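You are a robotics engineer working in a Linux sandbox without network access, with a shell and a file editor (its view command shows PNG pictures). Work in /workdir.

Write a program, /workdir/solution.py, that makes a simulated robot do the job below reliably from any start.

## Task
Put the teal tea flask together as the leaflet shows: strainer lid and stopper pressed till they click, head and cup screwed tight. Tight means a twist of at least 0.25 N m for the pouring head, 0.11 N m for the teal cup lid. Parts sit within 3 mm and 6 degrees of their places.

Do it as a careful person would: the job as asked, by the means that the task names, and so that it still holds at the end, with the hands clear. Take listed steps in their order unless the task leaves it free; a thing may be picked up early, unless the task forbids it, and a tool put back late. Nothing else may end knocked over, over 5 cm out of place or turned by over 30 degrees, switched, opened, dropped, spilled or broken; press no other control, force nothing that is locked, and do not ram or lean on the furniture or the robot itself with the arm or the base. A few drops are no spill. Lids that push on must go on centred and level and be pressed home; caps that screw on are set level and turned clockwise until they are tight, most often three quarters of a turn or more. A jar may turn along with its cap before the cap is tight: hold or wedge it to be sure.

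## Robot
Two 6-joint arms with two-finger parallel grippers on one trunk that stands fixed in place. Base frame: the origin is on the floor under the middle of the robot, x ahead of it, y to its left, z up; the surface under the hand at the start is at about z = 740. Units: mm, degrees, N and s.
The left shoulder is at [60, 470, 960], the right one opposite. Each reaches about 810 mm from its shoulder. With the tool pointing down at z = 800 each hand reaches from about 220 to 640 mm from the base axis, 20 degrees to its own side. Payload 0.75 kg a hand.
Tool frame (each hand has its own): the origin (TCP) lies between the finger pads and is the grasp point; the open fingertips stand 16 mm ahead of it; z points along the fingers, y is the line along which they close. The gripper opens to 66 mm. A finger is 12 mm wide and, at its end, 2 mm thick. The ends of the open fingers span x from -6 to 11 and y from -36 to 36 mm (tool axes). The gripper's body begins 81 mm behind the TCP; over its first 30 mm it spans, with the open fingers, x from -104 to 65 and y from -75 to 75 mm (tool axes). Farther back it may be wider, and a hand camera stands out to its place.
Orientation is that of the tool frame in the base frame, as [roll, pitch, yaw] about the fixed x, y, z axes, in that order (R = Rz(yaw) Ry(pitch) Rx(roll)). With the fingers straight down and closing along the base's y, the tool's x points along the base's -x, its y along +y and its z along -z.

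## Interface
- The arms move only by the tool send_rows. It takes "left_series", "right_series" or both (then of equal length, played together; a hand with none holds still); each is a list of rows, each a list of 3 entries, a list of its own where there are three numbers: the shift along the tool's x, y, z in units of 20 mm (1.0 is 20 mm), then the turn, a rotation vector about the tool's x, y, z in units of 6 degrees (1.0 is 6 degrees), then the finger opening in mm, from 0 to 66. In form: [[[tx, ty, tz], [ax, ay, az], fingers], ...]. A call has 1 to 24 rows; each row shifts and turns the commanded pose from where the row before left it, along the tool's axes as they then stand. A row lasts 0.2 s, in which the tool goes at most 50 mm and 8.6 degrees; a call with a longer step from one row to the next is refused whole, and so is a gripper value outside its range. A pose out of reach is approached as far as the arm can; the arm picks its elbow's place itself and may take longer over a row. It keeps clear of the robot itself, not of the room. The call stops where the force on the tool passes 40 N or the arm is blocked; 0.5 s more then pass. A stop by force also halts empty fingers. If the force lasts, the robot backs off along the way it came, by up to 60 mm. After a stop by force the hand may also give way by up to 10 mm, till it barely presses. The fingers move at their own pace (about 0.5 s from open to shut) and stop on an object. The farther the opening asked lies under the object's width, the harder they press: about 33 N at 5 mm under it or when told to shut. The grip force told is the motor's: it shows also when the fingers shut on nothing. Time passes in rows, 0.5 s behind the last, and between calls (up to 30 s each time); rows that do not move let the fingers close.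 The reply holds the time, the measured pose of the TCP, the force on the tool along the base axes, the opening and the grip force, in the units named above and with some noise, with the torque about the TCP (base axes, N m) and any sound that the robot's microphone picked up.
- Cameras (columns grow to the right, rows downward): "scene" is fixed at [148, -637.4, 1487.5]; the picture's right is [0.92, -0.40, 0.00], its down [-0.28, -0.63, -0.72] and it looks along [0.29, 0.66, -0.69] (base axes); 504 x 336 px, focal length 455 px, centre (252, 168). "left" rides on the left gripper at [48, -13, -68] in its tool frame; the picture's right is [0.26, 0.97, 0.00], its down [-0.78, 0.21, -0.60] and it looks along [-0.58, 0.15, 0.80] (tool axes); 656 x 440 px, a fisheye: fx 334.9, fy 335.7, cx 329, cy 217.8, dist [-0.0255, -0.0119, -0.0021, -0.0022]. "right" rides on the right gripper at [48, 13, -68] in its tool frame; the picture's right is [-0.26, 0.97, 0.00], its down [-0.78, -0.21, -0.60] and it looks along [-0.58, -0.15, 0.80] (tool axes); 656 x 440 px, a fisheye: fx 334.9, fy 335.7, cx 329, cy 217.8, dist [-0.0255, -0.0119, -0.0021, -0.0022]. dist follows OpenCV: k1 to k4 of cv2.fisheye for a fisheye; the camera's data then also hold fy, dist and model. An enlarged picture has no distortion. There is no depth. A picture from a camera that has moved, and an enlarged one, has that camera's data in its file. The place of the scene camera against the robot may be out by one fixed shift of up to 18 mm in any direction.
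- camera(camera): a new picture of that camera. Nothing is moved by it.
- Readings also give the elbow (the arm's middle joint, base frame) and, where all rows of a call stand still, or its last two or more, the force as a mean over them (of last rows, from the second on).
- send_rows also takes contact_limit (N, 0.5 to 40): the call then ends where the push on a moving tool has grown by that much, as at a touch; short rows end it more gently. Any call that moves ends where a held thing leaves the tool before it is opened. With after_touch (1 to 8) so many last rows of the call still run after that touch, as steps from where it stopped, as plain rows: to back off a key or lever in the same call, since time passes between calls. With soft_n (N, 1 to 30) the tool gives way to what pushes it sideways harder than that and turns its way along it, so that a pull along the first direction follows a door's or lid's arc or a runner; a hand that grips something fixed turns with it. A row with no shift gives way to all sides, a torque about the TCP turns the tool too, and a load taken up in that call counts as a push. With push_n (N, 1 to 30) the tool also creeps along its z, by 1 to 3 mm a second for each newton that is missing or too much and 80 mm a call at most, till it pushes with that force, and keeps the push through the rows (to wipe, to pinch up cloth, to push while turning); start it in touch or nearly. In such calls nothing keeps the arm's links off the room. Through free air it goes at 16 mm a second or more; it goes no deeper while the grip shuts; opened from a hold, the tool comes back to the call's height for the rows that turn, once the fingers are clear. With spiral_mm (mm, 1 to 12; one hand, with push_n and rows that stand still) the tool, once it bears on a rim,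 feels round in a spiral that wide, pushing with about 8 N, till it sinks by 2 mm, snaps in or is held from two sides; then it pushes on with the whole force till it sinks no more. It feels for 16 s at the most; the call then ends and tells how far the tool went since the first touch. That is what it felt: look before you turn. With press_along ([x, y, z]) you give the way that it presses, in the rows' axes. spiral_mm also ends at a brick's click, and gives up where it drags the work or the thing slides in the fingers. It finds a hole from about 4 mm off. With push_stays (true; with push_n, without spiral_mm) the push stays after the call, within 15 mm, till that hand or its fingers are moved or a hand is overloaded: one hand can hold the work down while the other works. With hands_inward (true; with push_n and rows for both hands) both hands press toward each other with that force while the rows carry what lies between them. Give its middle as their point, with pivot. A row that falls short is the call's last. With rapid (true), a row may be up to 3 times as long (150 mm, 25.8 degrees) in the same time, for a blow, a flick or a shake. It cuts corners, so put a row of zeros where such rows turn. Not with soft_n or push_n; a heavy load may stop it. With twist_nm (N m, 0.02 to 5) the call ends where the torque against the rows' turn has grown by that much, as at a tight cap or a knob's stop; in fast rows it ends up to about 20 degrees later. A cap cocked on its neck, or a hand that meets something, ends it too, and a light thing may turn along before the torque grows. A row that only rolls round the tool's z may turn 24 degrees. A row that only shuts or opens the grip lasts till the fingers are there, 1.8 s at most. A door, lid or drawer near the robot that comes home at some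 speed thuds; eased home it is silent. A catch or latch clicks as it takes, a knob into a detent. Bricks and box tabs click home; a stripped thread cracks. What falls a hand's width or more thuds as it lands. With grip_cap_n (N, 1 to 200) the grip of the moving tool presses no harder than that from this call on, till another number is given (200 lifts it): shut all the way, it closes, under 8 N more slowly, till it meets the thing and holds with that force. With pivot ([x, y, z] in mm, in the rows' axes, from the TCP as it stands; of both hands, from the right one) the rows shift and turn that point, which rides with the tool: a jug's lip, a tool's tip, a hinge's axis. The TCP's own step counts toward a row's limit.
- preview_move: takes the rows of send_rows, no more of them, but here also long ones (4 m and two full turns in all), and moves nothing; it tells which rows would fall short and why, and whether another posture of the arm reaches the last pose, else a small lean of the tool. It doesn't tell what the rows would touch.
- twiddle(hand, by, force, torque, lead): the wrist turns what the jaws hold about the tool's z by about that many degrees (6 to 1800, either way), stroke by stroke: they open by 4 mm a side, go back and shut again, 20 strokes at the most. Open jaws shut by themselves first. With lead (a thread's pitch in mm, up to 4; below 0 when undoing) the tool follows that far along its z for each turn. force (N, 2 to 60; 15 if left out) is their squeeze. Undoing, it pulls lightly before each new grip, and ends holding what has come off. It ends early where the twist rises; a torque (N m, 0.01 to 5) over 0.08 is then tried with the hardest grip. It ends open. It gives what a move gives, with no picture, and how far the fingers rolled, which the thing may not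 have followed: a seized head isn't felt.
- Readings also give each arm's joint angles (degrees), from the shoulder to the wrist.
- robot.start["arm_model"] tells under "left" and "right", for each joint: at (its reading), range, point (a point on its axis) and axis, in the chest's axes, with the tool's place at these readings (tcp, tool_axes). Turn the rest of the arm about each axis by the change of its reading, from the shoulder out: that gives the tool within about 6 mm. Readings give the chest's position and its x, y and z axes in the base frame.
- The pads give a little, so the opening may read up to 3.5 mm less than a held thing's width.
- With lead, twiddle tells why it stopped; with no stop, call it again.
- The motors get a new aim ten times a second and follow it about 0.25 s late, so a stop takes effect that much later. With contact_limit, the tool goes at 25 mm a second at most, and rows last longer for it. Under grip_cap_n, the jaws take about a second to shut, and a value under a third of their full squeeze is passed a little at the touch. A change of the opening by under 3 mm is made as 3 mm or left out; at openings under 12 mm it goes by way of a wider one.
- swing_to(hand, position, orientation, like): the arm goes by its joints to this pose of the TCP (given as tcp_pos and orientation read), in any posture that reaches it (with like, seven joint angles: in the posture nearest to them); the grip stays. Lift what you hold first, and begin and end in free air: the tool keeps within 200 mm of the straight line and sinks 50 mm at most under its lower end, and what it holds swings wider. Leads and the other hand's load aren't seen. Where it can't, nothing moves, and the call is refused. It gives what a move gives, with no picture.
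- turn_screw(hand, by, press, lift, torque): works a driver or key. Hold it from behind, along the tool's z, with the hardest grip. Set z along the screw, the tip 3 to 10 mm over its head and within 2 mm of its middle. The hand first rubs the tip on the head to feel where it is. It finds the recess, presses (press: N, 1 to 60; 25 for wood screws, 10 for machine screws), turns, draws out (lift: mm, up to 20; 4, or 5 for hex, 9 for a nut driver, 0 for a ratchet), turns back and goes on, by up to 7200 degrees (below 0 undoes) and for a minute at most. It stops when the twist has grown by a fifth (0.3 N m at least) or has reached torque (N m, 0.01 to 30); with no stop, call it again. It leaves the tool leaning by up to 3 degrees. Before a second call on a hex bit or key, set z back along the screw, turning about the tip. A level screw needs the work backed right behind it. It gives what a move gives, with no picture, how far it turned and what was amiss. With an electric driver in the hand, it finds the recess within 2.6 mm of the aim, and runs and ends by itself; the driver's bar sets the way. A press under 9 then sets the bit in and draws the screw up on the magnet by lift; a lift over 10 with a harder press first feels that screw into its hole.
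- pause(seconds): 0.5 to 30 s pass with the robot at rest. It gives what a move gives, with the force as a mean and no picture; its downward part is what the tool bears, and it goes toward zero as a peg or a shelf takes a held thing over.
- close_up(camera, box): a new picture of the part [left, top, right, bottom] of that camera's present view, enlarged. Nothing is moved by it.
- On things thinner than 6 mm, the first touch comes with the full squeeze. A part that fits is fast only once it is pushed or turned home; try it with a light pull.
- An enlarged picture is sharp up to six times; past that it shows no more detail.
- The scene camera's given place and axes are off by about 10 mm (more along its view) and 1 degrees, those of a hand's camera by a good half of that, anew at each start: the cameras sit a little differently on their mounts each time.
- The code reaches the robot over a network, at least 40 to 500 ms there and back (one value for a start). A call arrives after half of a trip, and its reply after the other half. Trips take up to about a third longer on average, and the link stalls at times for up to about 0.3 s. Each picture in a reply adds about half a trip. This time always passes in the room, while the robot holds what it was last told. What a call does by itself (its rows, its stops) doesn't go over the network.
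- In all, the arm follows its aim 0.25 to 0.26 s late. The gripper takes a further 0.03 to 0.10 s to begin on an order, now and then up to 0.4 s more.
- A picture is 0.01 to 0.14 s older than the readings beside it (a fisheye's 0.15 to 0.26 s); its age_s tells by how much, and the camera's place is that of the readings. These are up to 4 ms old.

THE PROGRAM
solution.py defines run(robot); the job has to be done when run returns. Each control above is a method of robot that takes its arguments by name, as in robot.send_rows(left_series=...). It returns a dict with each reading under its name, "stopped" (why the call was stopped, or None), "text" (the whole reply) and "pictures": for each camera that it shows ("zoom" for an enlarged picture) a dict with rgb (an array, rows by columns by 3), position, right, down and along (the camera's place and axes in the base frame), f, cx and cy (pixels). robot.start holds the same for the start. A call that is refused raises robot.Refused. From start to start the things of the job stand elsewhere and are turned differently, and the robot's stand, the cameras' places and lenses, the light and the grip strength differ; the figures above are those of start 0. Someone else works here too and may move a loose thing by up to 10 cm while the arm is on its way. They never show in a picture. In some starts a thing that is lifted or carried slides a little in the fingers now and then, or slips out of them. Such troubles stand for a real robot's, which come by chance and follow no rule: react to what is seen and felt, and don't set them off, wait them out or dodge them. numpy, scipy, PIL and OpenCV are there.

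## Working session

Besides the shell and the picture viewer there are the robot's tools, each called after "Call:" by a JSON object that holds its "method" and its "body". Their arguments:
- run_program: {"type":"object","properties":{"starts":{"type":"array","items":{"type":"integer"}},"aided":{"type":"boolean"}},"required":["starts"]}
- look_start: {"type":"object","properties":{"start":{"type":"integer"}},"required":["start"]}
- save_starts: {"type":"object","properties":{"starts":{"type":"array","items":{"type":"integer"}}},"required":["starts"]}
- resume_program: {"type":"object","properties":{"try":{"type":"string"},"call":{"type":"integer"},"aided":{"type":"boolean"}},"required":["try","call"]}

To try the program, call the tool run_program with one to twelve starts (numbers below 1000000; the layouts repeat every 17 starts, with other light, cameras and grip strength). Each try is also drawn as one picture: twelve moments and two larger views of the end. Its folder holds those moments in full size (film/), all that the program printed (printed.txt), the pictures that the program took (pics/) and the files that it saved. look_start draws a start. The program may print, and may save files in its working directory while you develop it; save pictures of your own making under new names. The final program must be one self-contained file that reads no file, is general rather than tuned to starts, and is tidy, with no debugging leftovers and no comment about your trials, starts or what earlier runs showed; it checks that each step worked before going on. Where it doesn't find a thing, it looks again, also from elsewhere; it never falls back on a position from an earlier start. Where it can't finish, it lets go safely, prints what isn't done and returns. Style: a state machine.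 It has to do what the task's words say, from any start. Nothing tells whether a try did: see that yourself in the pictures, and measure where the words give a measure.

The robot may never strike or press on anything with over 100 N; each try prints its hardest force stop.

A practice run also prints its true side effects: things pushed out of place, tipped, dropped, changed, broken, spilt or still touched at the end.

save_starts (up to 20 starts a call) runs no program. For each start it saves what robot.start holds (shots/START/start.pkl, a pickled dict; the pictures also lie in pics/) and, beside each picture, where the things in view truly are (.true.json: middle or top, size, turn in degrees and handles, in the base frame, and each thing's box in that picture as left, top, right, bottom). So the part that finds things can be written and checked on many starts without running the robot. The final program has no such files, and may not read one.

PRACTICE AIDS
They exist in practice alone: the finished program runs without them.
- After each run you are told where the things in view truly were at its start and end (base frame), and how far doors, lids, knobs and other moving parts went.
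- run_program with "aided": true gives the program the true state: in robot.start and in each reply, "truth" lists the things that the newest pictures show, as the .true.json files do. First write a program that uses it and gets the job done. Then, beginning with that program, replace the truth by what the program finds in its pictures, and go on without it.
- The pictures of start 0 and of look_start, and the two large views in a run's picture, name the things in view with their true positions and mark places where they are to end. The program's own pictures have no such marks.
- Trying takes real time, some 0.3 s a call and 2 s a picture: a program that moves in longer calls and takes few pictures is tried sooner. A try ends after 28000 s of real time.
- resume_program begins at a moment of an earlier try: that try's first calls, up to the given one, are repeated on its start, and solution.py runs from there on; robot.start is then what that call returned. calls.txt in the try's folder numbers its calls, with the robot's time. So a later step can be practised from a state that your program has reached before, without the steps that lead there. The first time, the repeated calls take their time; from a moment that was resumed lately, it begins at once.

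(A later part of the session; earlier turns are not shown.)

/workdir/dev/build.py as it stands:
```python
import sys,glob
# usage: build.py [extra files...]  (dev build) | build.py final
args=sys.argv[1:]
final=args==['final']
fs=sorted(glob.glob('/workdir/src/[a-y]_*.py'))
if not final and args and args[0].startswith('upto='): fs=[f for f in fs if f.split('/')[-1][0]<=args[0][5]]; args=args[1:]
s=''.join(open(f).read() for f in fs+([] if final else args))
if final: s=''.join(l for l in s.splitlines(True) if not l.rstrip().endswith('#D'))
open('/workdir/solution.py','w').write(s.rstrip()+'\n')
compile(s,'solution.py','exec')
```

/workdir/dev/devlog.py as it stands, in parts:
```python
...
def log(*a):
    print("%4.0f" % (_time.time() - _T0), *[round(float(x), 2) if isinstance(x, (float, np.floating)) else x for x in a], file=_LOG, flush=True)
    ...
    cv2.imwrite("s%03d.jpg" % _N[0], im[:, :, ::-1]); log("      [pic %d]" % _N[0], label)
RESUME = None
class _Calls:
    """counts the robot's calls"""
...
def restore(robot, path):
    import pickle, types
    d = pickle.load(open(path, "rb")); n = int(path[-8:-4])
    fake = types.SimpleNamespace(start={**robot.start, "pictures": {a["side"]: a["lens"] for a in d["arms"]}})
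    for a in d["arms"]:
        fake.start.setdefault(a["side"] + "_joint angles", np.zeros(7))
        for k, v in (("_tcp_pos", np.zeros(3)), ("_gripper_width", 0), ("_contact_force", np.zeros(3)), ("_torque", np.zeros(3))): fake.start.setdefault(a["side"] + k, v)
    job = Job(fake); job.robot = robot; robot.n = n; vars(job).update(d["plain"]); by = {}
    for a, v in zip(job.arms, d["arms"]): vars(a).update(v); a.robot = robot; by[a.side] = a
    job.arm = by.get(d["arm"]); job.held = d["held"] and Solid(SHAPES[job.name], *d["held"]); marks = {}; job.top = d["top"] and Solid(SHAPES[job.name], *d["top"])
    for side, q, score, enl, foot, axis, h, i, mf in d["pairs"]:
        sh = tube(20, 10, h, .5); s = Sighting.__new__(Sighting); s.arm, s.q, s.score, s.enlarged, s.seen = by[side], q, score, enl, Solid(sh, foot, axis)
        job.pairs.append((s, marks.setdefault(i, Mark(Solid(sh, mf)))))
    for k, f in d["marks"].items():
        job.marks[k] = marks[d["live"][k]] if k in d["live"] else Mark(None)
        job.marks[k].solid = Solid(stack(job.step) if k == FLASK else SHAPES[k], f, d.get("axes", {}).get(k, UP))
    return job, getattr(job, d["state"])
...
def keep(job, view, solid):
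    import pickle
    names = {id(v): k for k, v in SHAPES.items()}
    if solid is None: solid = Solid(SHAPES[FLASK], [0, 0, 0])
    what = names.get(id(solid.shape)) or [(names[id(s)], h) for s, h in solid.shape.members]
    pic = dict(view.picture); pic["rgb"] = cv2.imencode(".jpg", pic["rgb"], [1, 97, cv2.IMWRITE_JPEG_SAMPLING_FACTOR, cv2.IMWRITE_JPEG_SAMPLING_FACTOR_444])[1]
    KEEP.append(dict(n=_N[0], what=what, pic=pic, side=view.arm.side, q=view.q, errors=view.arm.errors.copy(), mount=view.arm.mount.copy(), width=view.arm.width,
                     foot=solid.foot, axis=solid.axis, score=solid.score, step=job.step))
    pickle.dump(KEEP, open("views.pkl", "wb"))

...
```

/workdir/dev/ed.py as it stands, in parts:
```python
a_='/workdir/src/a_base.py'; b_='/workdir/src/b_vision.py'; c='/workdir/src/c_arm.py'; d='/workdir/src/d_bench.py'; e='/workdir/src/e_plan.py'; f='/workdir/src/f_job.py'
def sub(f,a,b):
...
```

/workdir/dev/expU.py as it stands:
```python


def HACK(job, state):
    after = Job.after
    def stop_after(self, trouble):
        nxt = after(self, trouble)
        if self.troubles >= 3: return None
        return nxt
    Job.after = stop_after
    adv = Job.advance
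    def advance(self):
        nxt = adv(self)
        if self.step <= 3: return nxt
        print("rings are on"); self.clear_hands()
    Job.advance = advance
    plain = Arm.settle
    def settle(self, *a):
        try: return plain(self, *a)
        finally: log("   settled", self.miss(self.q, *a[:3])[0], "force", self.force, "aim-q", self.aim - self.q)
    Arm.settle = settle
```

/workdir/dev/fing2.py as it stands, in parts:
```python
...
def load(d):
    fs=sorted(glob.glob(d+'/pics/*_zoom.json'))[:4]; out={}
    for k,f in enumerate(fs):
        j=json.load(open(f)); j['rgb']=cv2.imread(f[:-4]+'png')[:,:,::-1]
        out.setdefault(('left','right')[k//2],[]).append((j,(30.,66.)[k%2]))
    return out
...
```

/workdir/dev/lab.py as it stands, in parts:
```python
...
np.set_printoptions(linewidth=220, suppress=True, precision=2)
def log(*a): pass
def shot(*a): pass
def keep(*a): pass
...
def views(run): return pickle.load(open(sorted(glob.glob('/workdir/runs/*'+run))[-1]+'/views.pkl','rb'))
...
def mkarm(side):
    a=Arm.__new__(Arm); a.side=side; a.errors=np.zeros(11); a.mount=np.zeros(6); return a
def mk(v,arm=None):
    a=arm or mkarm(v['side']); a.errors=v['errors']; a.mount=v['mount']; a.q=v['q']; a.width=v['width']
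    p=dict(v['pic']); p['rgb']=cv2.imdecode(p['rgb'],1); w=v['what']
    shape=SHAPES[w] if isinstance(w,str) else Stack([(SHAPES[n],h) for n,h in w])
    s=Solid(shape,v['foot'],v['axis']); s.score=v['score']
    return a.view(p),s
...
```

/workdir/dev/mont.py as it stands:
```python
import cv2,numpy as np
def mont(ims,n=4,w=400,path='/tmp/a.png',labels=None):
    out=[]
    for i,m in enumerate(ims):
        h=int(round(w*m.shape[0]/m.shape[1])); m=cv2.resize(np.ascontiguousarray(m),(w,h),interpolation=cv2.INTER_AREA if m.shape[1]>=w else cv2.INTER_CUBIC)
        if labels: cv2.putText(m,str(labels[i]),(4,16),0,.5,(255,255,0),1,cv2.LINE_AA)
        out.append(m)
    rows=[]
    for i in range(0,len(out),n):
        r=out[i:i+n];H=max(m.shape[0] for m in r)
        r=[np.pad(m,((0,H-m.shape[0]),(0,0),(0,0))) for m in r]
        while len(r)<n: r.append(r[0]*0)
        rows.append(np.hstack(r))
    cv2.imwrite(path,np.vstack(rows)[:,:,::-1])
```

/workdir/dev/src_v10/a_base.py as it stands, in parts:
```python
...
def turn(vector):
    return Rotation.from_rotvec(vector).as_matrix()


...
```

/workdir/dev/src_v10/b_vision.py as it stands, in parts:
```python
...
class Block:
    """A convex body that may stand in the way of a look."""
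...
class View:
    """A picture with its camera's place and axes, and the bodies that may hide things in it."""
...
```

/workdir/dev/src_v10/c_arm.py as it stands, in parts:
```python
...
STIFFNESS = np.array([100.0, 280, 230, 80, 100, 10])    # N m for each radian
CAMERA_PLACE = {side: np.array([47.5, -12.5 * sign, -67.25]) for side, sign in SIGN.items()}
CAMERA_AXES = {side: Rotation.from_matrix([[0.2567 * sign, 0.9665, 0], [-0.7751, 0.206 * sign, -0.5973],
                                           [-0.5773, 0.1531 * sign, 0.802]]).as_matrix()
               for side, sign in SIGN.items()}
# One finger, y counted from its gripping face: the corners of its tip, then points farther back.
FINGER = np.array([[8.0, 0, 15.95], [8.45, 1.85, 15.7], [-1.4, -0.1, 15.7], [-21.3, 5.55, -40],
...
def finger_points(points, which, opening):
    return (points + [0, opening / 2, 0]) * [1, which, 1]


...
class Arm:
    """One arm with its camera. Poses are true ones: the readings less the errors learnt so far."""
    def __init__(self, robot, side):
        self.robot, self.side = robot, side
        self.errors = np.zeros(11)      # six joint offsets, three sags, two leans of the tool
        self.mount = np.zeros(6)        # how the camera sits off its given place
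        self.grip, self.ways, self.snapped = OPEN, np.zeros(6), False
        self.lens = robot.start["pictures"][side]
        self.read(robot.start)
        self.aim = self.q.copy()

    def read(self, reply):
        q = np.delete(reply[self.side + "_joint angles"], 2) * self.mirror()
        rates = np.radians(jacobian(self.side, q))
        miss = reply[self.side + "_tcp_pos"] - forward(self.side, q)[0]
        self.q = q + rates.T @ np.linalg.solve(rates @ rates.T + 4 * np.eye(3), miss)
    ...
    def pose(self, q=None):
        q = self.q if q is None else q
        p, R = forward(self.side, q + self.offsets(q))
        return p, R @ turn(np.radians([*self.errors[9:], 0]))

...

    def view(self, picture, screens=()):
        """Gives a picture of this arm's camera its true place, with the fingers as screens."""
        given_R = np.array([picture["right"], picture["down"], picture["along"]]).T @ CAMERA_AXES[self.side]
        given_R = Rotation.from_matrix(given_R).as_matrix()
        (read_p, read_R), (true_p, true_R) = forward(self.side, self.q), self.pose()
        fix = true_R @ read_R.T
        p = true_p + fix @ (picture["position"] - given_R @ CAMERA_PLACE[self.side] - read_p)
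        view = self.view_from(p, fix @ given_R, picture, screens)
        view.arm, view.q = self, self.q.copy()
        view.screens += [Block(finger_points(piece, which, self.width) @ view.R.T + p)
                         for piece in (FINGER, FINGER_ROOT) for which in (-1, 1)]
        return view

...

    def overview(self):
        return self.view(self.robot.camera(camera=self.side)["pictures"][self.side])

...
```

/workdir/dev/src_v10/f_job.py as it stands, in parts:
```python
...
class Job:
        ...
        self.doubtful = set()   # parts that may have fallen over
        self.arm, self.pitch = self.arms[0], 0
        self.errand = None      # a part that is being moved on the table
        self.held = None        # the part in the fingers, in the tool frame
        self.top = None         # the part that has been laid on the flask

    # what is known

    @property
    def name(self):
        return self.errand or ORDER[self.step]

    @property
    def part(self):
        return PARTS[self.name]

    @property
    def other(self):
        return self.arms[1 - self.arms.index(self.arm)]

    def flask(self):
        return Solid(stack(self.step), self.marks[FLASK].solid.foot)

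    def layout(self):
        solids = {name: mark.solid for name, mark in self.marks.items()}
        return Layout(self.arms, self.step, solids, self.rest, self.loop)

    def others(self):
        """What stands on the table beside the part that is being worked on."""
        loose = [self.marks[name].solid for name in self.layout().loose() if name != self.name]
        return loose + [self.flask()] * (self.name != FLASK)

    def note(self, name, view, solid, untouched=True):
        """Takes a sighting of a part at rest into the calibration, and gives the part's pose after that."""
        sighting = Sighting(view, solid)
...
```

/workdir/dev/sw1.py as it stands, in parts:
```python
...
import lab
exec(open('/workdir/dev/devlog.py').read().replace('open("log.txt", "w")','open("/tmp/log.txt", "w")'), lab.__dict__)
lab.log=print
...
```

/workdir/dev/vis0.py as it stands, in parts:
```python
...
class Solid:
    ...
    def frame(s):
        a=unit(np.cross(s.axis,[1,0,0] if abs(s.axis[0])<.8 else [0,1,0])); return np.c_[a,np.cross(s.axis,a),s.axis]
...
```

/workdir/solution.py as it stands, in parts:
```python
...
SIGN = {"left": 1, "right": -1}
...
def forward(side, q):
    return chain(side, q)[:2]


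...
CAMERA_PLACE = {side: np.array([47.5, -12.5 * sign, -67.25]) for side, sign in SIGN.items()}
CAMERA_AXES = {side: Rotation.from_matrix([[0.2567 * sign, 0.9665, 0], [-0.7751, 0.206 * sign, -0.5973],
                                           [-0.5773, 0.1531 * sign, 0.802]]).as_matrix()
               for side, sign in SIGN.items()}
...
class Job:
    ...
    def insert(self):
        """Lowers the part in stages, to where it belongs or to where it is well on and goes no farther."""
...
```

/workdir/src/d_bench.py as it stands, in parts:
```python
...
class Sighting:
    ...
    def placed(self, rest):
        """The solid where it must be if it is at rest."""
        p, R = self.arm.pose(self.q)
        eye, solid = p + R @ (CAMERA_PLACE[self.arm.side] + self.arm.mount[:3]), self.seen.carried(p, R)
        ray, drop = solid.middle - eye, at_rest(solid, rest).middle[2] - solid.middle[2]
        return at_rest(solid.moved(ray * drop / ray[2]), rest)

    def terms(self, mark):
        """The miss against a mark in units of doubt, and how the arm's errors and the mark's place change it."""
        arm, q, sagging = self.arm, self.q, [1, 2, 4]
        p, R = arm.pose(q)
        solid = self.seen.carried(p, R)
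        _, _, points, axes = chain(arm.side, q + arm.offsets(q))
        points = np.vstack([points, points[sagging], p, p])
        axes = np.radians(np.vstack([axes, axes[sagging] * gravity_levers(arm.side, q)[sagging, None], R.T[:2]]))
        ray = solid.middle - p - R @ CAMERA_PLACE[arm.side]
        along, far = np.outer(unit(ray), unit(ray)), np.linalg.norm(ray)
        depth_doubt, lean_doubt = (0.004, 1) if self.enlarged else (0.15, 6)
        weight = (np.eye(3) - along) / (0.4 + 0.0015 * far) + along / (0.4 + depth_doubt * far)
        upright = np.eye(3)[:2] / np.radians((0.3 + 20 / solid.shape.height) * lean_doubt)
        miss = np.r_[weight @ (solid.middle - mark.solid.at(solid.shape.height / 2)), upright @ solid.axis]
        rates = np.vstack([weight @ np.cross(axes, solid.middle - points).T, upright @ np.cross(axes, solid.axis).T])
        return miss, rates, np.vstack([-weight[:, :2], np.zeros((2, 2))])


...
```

```bash
cd /workdir && cp dev/final_v10.py solution.py; cat > /tmp/cp3.py <<'EOF'
import sys; sys.path.insert(0,'/workdir/dev')
from lab import *
allr=[]; D=[]
for d in sorted(glob.glob('/workdir/runs/046_start*'))+sorted(glob.glob('/workdir/runs/062_start*')):
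    V=pickle.load(open(d+'/views.pkl','rb'))
    for side in SIGN:
        S=[];I=[]
        for v in V:
            if v['side']!=side: continue
            p,R=forward(side,v['q']); L=v['pic']; ax=np.array([L['right'],L['down'],L['along']])
            gR=Rotation.from_matrix(ax.T@CAMERA_AXES[side]).as_matrix()
            S.append(np.r_[L['position']-gR@CAMERA_PLACE[side]-p, Rotation.from_matrix(gR@R.T).as_rotvec(degrees=True)]); I.append((d[-12:],v['n'],v['what'] if isinstance(v['what'],str) else 'stack','dist' in L))
        S=np.array(S); m=np.median(S,0); D.append(m)
        allr+=[(r,i) for r,i in zip(S-m,I)]
D=np.array(D); print('per-start offset: mean',D.mean(0),'sd',D.std(0),'max',np.abs(D).max(0))
for fish in (False,True):
    Rr=np.array([r for r,i in allr if i[3]==fish]); print('fisheye' if fish else 'close-up',len(Rr),'sd',Rr.std(0),'p99',np.percentile(np.abs(Rr),99,axis=0),'max',np.abs(Rr).max(0))
for r,i in sorted(allr,key=lambda t:-np.linalg.norm(t[0][:3]))[:8]: print(r,i)
EOF
python3 /tmp/cp3.py
```

```text
per-start offset: mean [-0.1   0.03 -0.01  0.   -0.03  0.02] sd [0.46 0.43 0.12 0.04 0.05 0.05] max [1.11 0.87 0.33 0.1  0.15 0.12]
close-up 1486 sd [0.19 0.2  0.18 0.03 0.03 0.04] p99 [0.53 0.62 0.54 0.07 0.08 0.08] max [0.91 0.93 1.81 0.29 0.18 0.13]
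fisheye 646 sd [0.18 0.19 0.17 0.03 0.03 0.04] p99 [0.52 0.45 0.44 0.07 0.08 0.08] max [0.87 1.08 1.86 0.11 0.11 0.4 ]
[-0.87  1.08 -1.86 -0.01 -0.   -0.4 ] ('/046_start69', 0, 'flask body', True)
[-0.51 -0.56 -1.81 -0.29  0.07  0.08] ('/046_start74', 6, 'grip sleeve', False)
[ 0.2   0.93 -0.64  0.03 -0.06 -0.01] ('062_start230', 66, 'stack', False)
[-0.4  -0.61 -0.73 -0.05 -0.06  0.01] ('/046_start70', 57, 'stack', False)
[ 0.31 -0.86 -0.36  0.01 -0.04 -0.  ] ('/046_start71', 76, 'stack', False)
[ 0.69 -0.31  0.62 -0.03 -0.08 -0.07] ('062_start226', 39, 'leaf basket', False)
[-0.91  0.26 -0.13 -0.    0.03 -0.03] ('062_start233', 37, 'leaf basket', False)
[-0.01 -0.67 -0.67 -0.04 -0.01 -0.01] ('/046_start67', 57, 'stack', False)
```

```bash
cd /workdir && python3 - <<'EOF'
def sub(p,old,new):
    s=open(p).read(); assert s.count(old)==1,(p,old,s.count(old)); open(p,'w').write(s.replace(old,new))
def between(p,a,b,new):
    s=open(p).read(); i=s.index(a); j=s.index(b,i); open(p,'w').write(s[:i]+new+s[j:])
c='src/c_arm.py'
between(c,'CAMERA_PLACE = {','# One finger','')
sub(c,'''        self.aim = self.q.copy()

    def read(''','''        self.aim = self.q.copy()
        p, R = forward(side, self.q)
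        self.camera_place = (self.lens["position"] - p) @ R
        self.camera_axes = Rotation.from_matrix([self.lens[k] @ R for k in ("right", "down", "along")]).as_matrix()

    def read(''')
between(c,'    def view(self, picture','    def overview(self)','''    @property
    def eye(self):
        """Where the camera truly is in the tool frame."""
        return self.camera_place + self.mount[:3]

    def view(self, picture, screens=()):
        """Gives a picture that this arm's camera has just taken its true place, with the fingers as screens."""
        view = self.view_from(*self.pose(), picture, screens)
        view.arm, view.q = self, self.q.copy()
        view.screens += [Block(finger_points(piece, which, self.width) @ view.R.T + view.p)
                         for piece in (FINGER, FINGER_ROOT) for which in (-1, 1)]
        return view

    def view_from(self, p, R, picture, screens=()):
        view = View(picture, p + R @ self.eye, self.camera_axes @ turn(self.mount[3:]).T @ R.T, screens)
        view.p, view.R = p, R
        return view

''')
d='src/d_bench.py'
sub(d,'p + R @ (CAMERA_PLACE[self.arm.side] + self.arm.mount[:3])','p + R @ self.arm.eye')
sub(d,'R @ CAMERA_PLACE[arm.side]','R @ arm.eye')
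# dev helpers
K='''CAMERA_PLACE = {side: np.array([47.5, -12.5 * sign, -67.25]) for side, sign in SIGN.items()}
CAMERA_AXES = {side: Rotation.from_matrix([[0.2567 * sign, 0.9665, 0], [-0.7751, 0.206 * sign, -0.5973], [-0.5773, 0.1531 * sign, 0.802]]).as_matrix() for side, sign in SIGN.items()}
'''
sub('dev/devlog.py','RESUME = None\n','RESUME = None\n'+K)
sub('dev/devlog.py','for a, v in zip(job.arms, d["arms"]): vars(a).update(v);','for a, v in zip(job.arms, d["arms"]): a.camera_place, a.camera_axes = CAMERA_PLACE[a.side], CAMERA_AXES[a.side]; vars(a).update(v);')
sub('dev/devlog.py','mount=view.arm.mount.copy(),','mount=view.arm.mount.copy(), cam=(view.arm.camera_place, view.arm.camera_axes),')
sub('dev/lab.py','def log(*a): pass\n',K+'def log(*a): pass\n')
sub('dev/lab.py','a.mount=np.zeros(6); return a','a.mount=np.zeros(6); a.camera_place,a.camera_axes=CAMERA_PLACE[side],CAMERA_AXES[side]; return a')
sub('dev/lab.py',"a.width=v['width']\n","a.width=v['width']\n    if 'cam' in v: a.camera_place,a.camera_axes=v['cam']\n")
EOF
grep -n "CAMERA_" src/*.py; python3 - <<'EOF'
import sys,types; sys.path.insert(0,'/workdir/dev')
from lab import *
for n in (0,3,9):
    st=pickle.load(open(f'/workdir/shots/{n}/start.pkl','rb'))
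    for side in SIGN:
        a=Arm(types.SimpleNamespace(start=st),side); print(n,side,a.camera_place-CAMERA_PLACE[side],'%.2f deg'%np.degrees(Rotation.from_matrix(a.camera_axes@CAMERA_AXES[side].T).magnitude()))
EOF
grep -n "self.look\|\.look(\|overview()" src/f_job.py | grep -v "#D" | cut -c1-140; python3 dev/build.py dev/devlog.py dev/expU.py
```

```text
0 left [-0.44 -0.44 -0.1 ] 0.15 deg
0 right [0.31 0.07 0.09] 0.09 deg
3 left [ 0.64 -0.34 -0.07] 0.06 deg
3 right [-0.18  0.1  -0.2 ] 0.13 deg
9 left [ 0.84 -0.35  0.03] 0.11 deg
9 right [-0.15  0.46  0.  ] 0.06 deg
70:        view = arm.look([solid], span + 4 + 8 * bool(axes), screens)
90:        view = self.arm.look([expected], 14, screens)
107:        view = self.arm.look([self.flask()], 8, [self.held.carried(*self.arm.pose())])
285:                views.append(arm.overview())
307:            for name, sightings in self.sight(self.look_round(lookouts), shapes):
370:            self.loop = loop_direction(arm.overview(), solid)
493:        view = arm.look([flask, self.top], 8)
```

Call:
{"method": "run_program", "body": {"starts": [140,63]}}

```text
start 140: the program ran to its end; ended at 359 s after 191 calls; force stops 0; side effects: none; picture: runs/069_start140/film.png
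truly, at the start (base frame, mm): teal flask body middle [322.0, 65.0, 802.0], turned -32.0 degrees; grip sleeve middle [441.0, 128.0, 765.0], turned 5.0 degrees; orange seal middle [478.0, 230.0, 754.0], turned -89.0 degrees; carry ring middle [477.0, 330.0, 755.0], turned 91.0 degrees; leaf basket middle [563.0, 31.0, 770.0], turned -64.0 degrees; strainer lid middle [358.0, 439.0, 750.0], turned -22.0 degrees; pouring head middle [378.0, -49.0, 764.0], turned -18.0 degrees; red stopper middle [558.0, -73.0, 749.0], turned 132.0 degrees; teal cup lid middle [459.0, -284.0, 765.0], turned -71.0 degrees; ring rest middle [478.0, 285.0, 746.0], turned -89.0 degrees
truly, at the end (base frame, mm): teal flask body middle [309.0, 80.0, 802.0], turned -29.0 degrees; grip sleeve middle [309.0, 80.0, 775.0], turned -7.0 degrees; orange seal middle [308.0, 79.0, 842.0], turned -116.0 degrees; carry ring middle [306.0, 93.0, 847.0], turned 103.0 degrees; leaf basket middle [563.0, 31.0, 770.0], turned -64.0 degrees; pouring head middle [378.0, -49.0, 764.0], turned -18.0 degrees; red stopper middle [558.0, -73.0, 749.0], turned 132.0 degrees; teal cup lid middle [459.0, -284.0, 765.0], turned -71.0 degrees; ring rest middle [478.0, 285.0, 746.0], turned -89.0 degrees
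rings are on

start 63: the program ran to its end; ended at 409 s after 203 calls; force stops 0; side effects: none; picture: runs/069_start63/film.png
truly, at the start (base frame, mm): teal flask body middle [353.0, 187.0, 802.0], turned 28.0 degrees; grip sleeve middle [617.0, 411.0, 765.0], turned 173.0 degrees; orange seal middle [506.0, 253.0, 754.0], turned -55.0 degrees; carry ring middle [449.0, 335.0, 755.0], turned 125.0 degrees; leaf basket middle [452.0, 173.0, 770.0], turned 179.0 degrees; strainer lid middle [345.0, 408.0, 750.0], turned -65.0 degrees; pouring head middle [474.0, 70.0, 764.0], turned 152.0 degrees; red stopper middle [551.0, 79.0, 749.0], turned -177.0 degrees; teal cup lid middle [503.0, -55.0, 765.0], turned 151.0 degrees; ring rest middle [474.0, 299.0, 746.0], turned -55.0 degrees; leaflet middle [757.0, 107.0, 873.0], turned -100.0 degrees
truly, at the end (base frame, mm): teal flask body middle [336.0, 1.0, 802.0], turned 8.0 degrees; grip sleeve middle [335.0, 0.0, 775.0], turned 122.0 degrees; orange seal middle [335.0, 1.0, 842.0], turned -37.0 degrees; carry ring middle [335.0, 14.0, 847.0], turned 95.0 degrees; leaf basket middle [452.0, 173.0, 770.0], turned 179.0 degrees; strainer lid middle [345.0, 408.0, 750.0], turned -65.0 degrees; pouring head middle [474.0, 70.0, 764.0], turned 152.0 degrees; red stopper middle [551.0, 79.0, 749.0], turned -177.0 degrees; teal cup lid middle [503.0, -55.0, 765.0], turned 151.0 degrees; ring rest middle [474.0, 299.0, 746.0], turned -55.0 degrees
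rings are on
```

```bash
cd /workdir && ls && ls src dev && python3 dev/build.py final && python3 dev/lint.py; wc solution.py; md5sum solution.py; ls runs | tail -8
```

```text
dev
pics
runs
shots
solution.py
src
start0
dev:
base0.py
build.py
cal14.pkl
calshape.py
calshape1.py
campose.pkl
det2.py
devlog.py
ed.py
expA.py
expB.py
expC.py
expD.py
expE.py
expF.py
expG.py
expH.py
expI.py
expJ.py
expK.py
expL.py
expM.py
expN.py
expO.py
expP.py
expQ.py
expR.py
expS.py
expT.py
expU.py
expV.py
fall0.py
fall1.py
fall2.py
fall3.py
fall4.py
fall5.py
far1.py
far2.py
final_v10.py
final_v9.py
fing0.py
fing1.py
fing2.py
fit1.py
fit2.py
fit3.py
fits.pkl
fm0.npy
fm1.pkl
hold1.py
insp1.py
kin.py
lab.py
layouts.pkl
lint.py
loop1.py
mem1.py
mont.py
off.py
par.pkl
par1.pkl
pick.py
plan1.py
plan2.py
rings.py
rl.sh
shapes0.py
shapes1.py
show.py
src_v1
src_v10
src_v2
src_v3
src_v4
src_v5
src_v6
src_v7
src_v8
src_v9
sum.py
sw1.py
sw2.py
t65.py
tw.py
vis0.py

src:
a_base.py
b_vision.py
c_arm.py
d_bench.py
e_plan.py
f_job.py
y_run.py
undefined set()
unused set()
 1834 11953 93390 solution.py
ccb2a7c1c8c7452b7212e04b077ae831  solution.py
066_start146
066_start147
066_start148
066_start149
067_start140
068_start63
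069_start140
069_start63
```

```bash
cd /workdir && cat runs/069_*/log.txt | cut -c1-220 | head -120
```

```text
   0 -- call 0 prepare
  19 -- call 10 survey
  91 survey {'red stopper': (3, 552.0, -73.0), 'flask body': (4, 320.0, 65.0), 'strainer lid': (3, 357.0, 435.0), 'grip sleeve': (4, 437.0, 125.0), 'cup lid': (3, 453.0, -283.0), 'orange seal': (4, 476.0, 225.0), 'carry 
  91 -- call 38 plan
 116 station [305.  80. 740.] -2.09 [] [array([ 0.29,  0.02, -0.06, -3.04,  0.01, -1.55,  0.39,  0.11,  0.46,  0.08,  0.24]), array([-1.73, -0.19,  0.54,  5.4 ,  0.55,  3.21, -0.11,  0.09, -0.06, -0.17,  0.1 ])]
 116 -- call 38 arrange
 116 -- call 38 take
 116    grip flask body left score 30 yaw -60 pitch 0 errand [ 0.  0. -1.] 42.4
 151       [pic 1] 0.94
 151    note flask body score 0.94 [-0.06 -1.52 -0.72 -0.06 -0.61] [318.92  61.74 735.86] 0.52
 154       settle [-0.36  1.07 -0.39  0.13  0.08 -0.09]
 154    settled [-0.36  1.07 -0.39  0.13  0.08 -0.09] force [ 1.28 -1.52  2.82] aim-q [-0.09 -0.52  0.26  0.01 -0.23 -0.01]
 156       [pic 2] 0.96
 159       settle [-0.24  0.09 -2.12  0.08  0.15 -0.15]
 161       settle [-0.04  0.05 -0.93  0.04  0.12 -0.14]
 161    settled [-0.04  0.05 -0.93  0.04  0.12 -0.14] force [ 0.76 -1.3   2.38] aim-q [ 0.04 -0.31  0.22 -0.21 -0.46  0.27]
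 164    gripped 41.5 33.6 [  4.01   0.12 124.93] [-0.01 -0.   -1.  ]
 169 -- call 49 put_down
 171       [pic 3] held 0.97
 171    held 0.97 [  4.09   0.17 124.15] [-0.01 -0.   -1.  ] 41.5 moved [0.05 0.11 0.78]
 172    landing flask body [305.  80. 740.] tool [ 0.  0. -1.] part [ 0.   -0.01  1.  ]
 187       [pic 4] held 0.96
 187    held 0.96 [  4.08   0.17 124.16] [-0.01 -0.   -1.  ] 41.5 moved [ 0.01 -0.01 -0.01]
 201       other 0.92 0.92 vs 0.92 [ 0.   -0.01  1.  ] [ 0.   -0.01  1.  ]
 201       other 0.58 0.25 vs 0.92 [-0.04  0.05 -1.  ] [ 0.   -0.01  1.  ]
 202       other 0.28 -0.05 vs 0.92 [ 0.77 -0.63 -0.09] [ 0.   -0.01  1.  ]
 202       other 0.30 -0.03 vs 0.92 [-0.77  0.63 -0.06] [ 0.   -0.01  1.  ]
 202       other 0.27 -0.06 vs 0.92 [-0.94  0.35  0.02] [ 0.   -0.01  1.  ]
 202       other 0.33 0.00 vs 0.92 [-0.49  0.87 -0.12] [ 0.   -0.01  1.  ]
 203       other 0.28 -0.05 vs 0.92 [ 0.93 -0.36 -0.06] [ 0.   -0.01  1.  ]
 203       [pic 5] 0.92
 203    note flask body score 0.92 [ 0.04 -0.03 -0.51 -0.04 -0.55] [305.2   79.74 738.73] 0.32
 203 -- call 60 arrange
 203 -- call 60 advance
 203 == ['grip sleeve']
 203 -- call 60 take
 203    grip grip sleeve left score 29 yaw -50 pitch 0  [ 0.  0. -1.] 59
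 209       [pic 6] 0.90
 209    note grip sleeve score 0.90 [ 0.33 -0.04  0.3  -0.22 -0.23] [439.32 124.79 740.65] 0.2
 211       settle [-1.16  0.72 -1.01  0.14  0.19  0.13]
 211    settled [-1.16  0.72 -1.01  0.14  0.19  0.13] force [ 1.55 -1.43  2.4 ] aim-q [-0.01 -0.48  0.25 -0.09 -0.22 -0.09]
 212       [pic 7] 0.94
 214       settle [-1.87  1.29 -0.26  0.13  0.19  0.11]
 215       settle [ 0.54 -1.15  2.56 -0.22 -0.19  0.1 ]
 217       settle [ 1.54 -1.09  2.13 -0.41 -0.38  0.18]
 218       settle [ 0.72 -0.08  1.31 -0.31 -0.28  0.2 ]
 218    settled [ 0.72 -0.08  1.31 -0.31 -0.28  0.2 ] force [-6.26  5.88  0.4 ] aim-q [-0.02 -0.8  -0.32 -0.19 -0.14 -0.17]
 219    gripped 57.4 9.3 [ 2.54  0.63 50.69] [ 0.01 -0.   -1.  ]
 222 -- call 73 align
 230       [pic 8] held 0.96
 230    held 0.96 [ 2.77  0.27 50.63] [ 0.01 -0.01 -1.  ] 57.4 moved [0.03 0.29 0.06]
 232       [pic 9] 0.96
 232    note flask body score 0.96 [-0.   -0.02 -0.14 -0.29 -0.29] [306.61  78.5  739.77] 0.2
 238       [pic 10] held 0.96
 238    held 0.96 [ 2.76  0.24 50.61] [ 0.01 -0.01 -1.  ] 57.4 moved [-0.02 -0.01  0.02]
 240       [pic 11] check 0.90
 240    check 0.90 [-0.04  0.5   0.09] 299
 242       settle [ 0.76  0.37 -1.48  0.16  0.2  -0.04]
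 244       settle [-0.42 -0.94 -0.37  0.05  0.14 -0.15]
 246       settle [-1.06 -0.3   1.63 -0.1   0.01  0.21]
 247       settle [-1.05 -0.1   1.63 -0.09  0.05  0.25]
 249       settle [ 0.23  0.7   1.71 -0.11  0.01  0.31]
 251       settle [ 0.49  0.42  1.84 -0.2  -0.05  0.31]
 251    settled [ 0.49  0.42  1.84 -0.2  -0.05  0.31] force [-0.47  1.18 -0.05] aim-q [ 0.14 -0.71 -0.24 -0.34  0.21 -0.06]
 251 -- call 89 insert
 254    lowered 90.0 [ 0.98 -0.57  0.69] [ 0.69 -1.41  2.26] 57.4
 256       [pic 12] held 0.95
 256    held 0.95 [ 4.21  0.13 50.58] [-0.03 -0.   -1.  ] 57.4 moved [-0.86  1.17  0.04]
 256    swung 2.01
 259    lowered 69.75 [ 0.92  0.39 -0.87] [ 0.75 -1.01 -0.09] 57.4
 262    lowered 49.5 [0.18 0.38 1.1 ] [-0.42  0.79  0.22] 57.4
 265    lowered 29.25 [ 1.24 -0.64  0.46] [-0.03 -0.49 -0.04] 57.4
 269    lowered 9.0 [ 1.28 -0.29  1.14] [ 1.07 -0.61  0.27] 57.4
 269 -- call 95 release
 272 -- call 97 inspect
 279       [pic 13] inspect 0.94 0.88
 279    inspect [307.21  77.5  739.24] 0.94 [ 0.02  0.17 -0.39] tilt 0.34 0.88 False
 279 -- call 103 advance
 279 == ['orange seal']
 279 -- call 103 take
 279    grip orange seal left score 30 yaw -30 pitch 0  [ 0.  0. -1.] 4.4
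 285       [pic 14] 0.92
 285    note orange seal score 0.92 [ 0.01  0.38  0.49 -0.03 -0.03] [477.46 226.28 752.64] 0.19
 287       settle [-0.46  0.88 -0.83  0.01  0.23 -0.06]
 287    settled [-0.46  0.88 -0.83  0.01  0.23 -0.06] force [ 1.66 -1.31  2.07] aim-q [ 0.16 -0.36  0.1  -0.17 -0.17  0.28]
 288       [pic 15] 0.93
 290       settle [-1.48  0.84 -1.77  0.21  0.26  0.37]
 291       settle [ 0.07 -0.21  0.62  0.19  0.2   0.34]
 291    settled [ 0.07 -0.21  0.62  0.19  0.2   0.34] force [ 2.08 -1.28  1.72] aim-q [-0.   -0.32 -0.14  0.    0.17 -0.28]
 293    gripped 3.8 14.1 [ 3.28 23.96 17.45] [-0. -0. -1.]
 296 -- call 114 align
 304       [pic 16] held 0.93
 304    held 0.93 [ 3.19 23.79 16.23] [ 0.   -0.01 -1.  ] 3.8 moved [-0.22 -0.25  1.23]
 306       [pic 17] 0.85
 306    note flask body score 0.85 [ 0.   -0.04 -0.32 -0.08 -0.66] [306.86  77.45 739.56] 0.33
 310 -- call 121 hook
 314       [pic 18] held 0.94
 314    held 0.94 [ 3.22 23.72 16.11] [ 0. -0. -1.] 3.8 moved [-0.04  0.01  0.13]
 316       [pic 19] check 0.77
 316    check 0.77 [ 0.28  0.3  -0.07] 433
 318       settle [-1.54 -0.51 -2.06 -0.08  0.02  0.07]
 320       settle [ 0.24  0.39 -0.59 -0.12  0.07  0.15]
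 320    settled [ 0.24  0.39 -0.59 -0.12  0.07  0.15] force [ 1.72 -1.51  2.34] aim-q [-0.09 -0.44  0.39 -0.33 -0.55  0.07]
 322       settle [-0.75  1.18 -1.36  0.08  0.22  0.09]
 324       settle [ 0.48 -0.58  1.35 -0.13  0.1   0.09]
 326       settle [ 0.54 -0.78  1.64 -0.14  0.05  0.16]
 329       settle [ 0.81 -1.19  1.46 -0.3  -0.11  0.23]
 331       settle [ 0.45 -0.51 -0.05 -0.26 -0.13  0.22]
 331    settled [ 0.45 -0.51 -0.05 -0.26 -0.13  0.22] force [-4.59  6.16 -0.73] aim-q [ 0.12 -0.49 -0.44 -0.4  -0.23  0.18]
 333       [pic 20] held 0.94
 333    held 0.94 [ 3.21 23.73 16.14] [ 0. -0. -1.] 3.8 moved [ 0.   -0.01 -0.03]
 333    swung 0.07
 335       settle [-0.98 -0.29 -0.06 -0.16 -0.01 -0.14]
 339       settle [-0.32  0.18  0.16 -0.11  0.09 -0.06]
 339    settled [-0.32  0.18  0.16 -0.11  0.09 -0.06] force [ 4.87 -5.35  0.23] aim-q [-0.14 -1.74  0.13 -0.33 -0.25  0.17]
 343       settle [-1.56 -0.52  0.45  0.09  0.04  0.22]
 346       settle [-0.2  -0.29  0.08 -0.01  0.08  0.26]
 346    settled [-0.2  -0.29  0.08 -0.01  0.08  0.26] force [ 2.82 -3.08 -2.47] aim-q [-0.24 -2.22 -0.38 -0.14  0.14 -0.45]
 346    hooked [ -1.49  -0.77 121.5 ] [ 0.85  0.52 -0.12] tip 0.08
 347       [pic 21] hooked
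```

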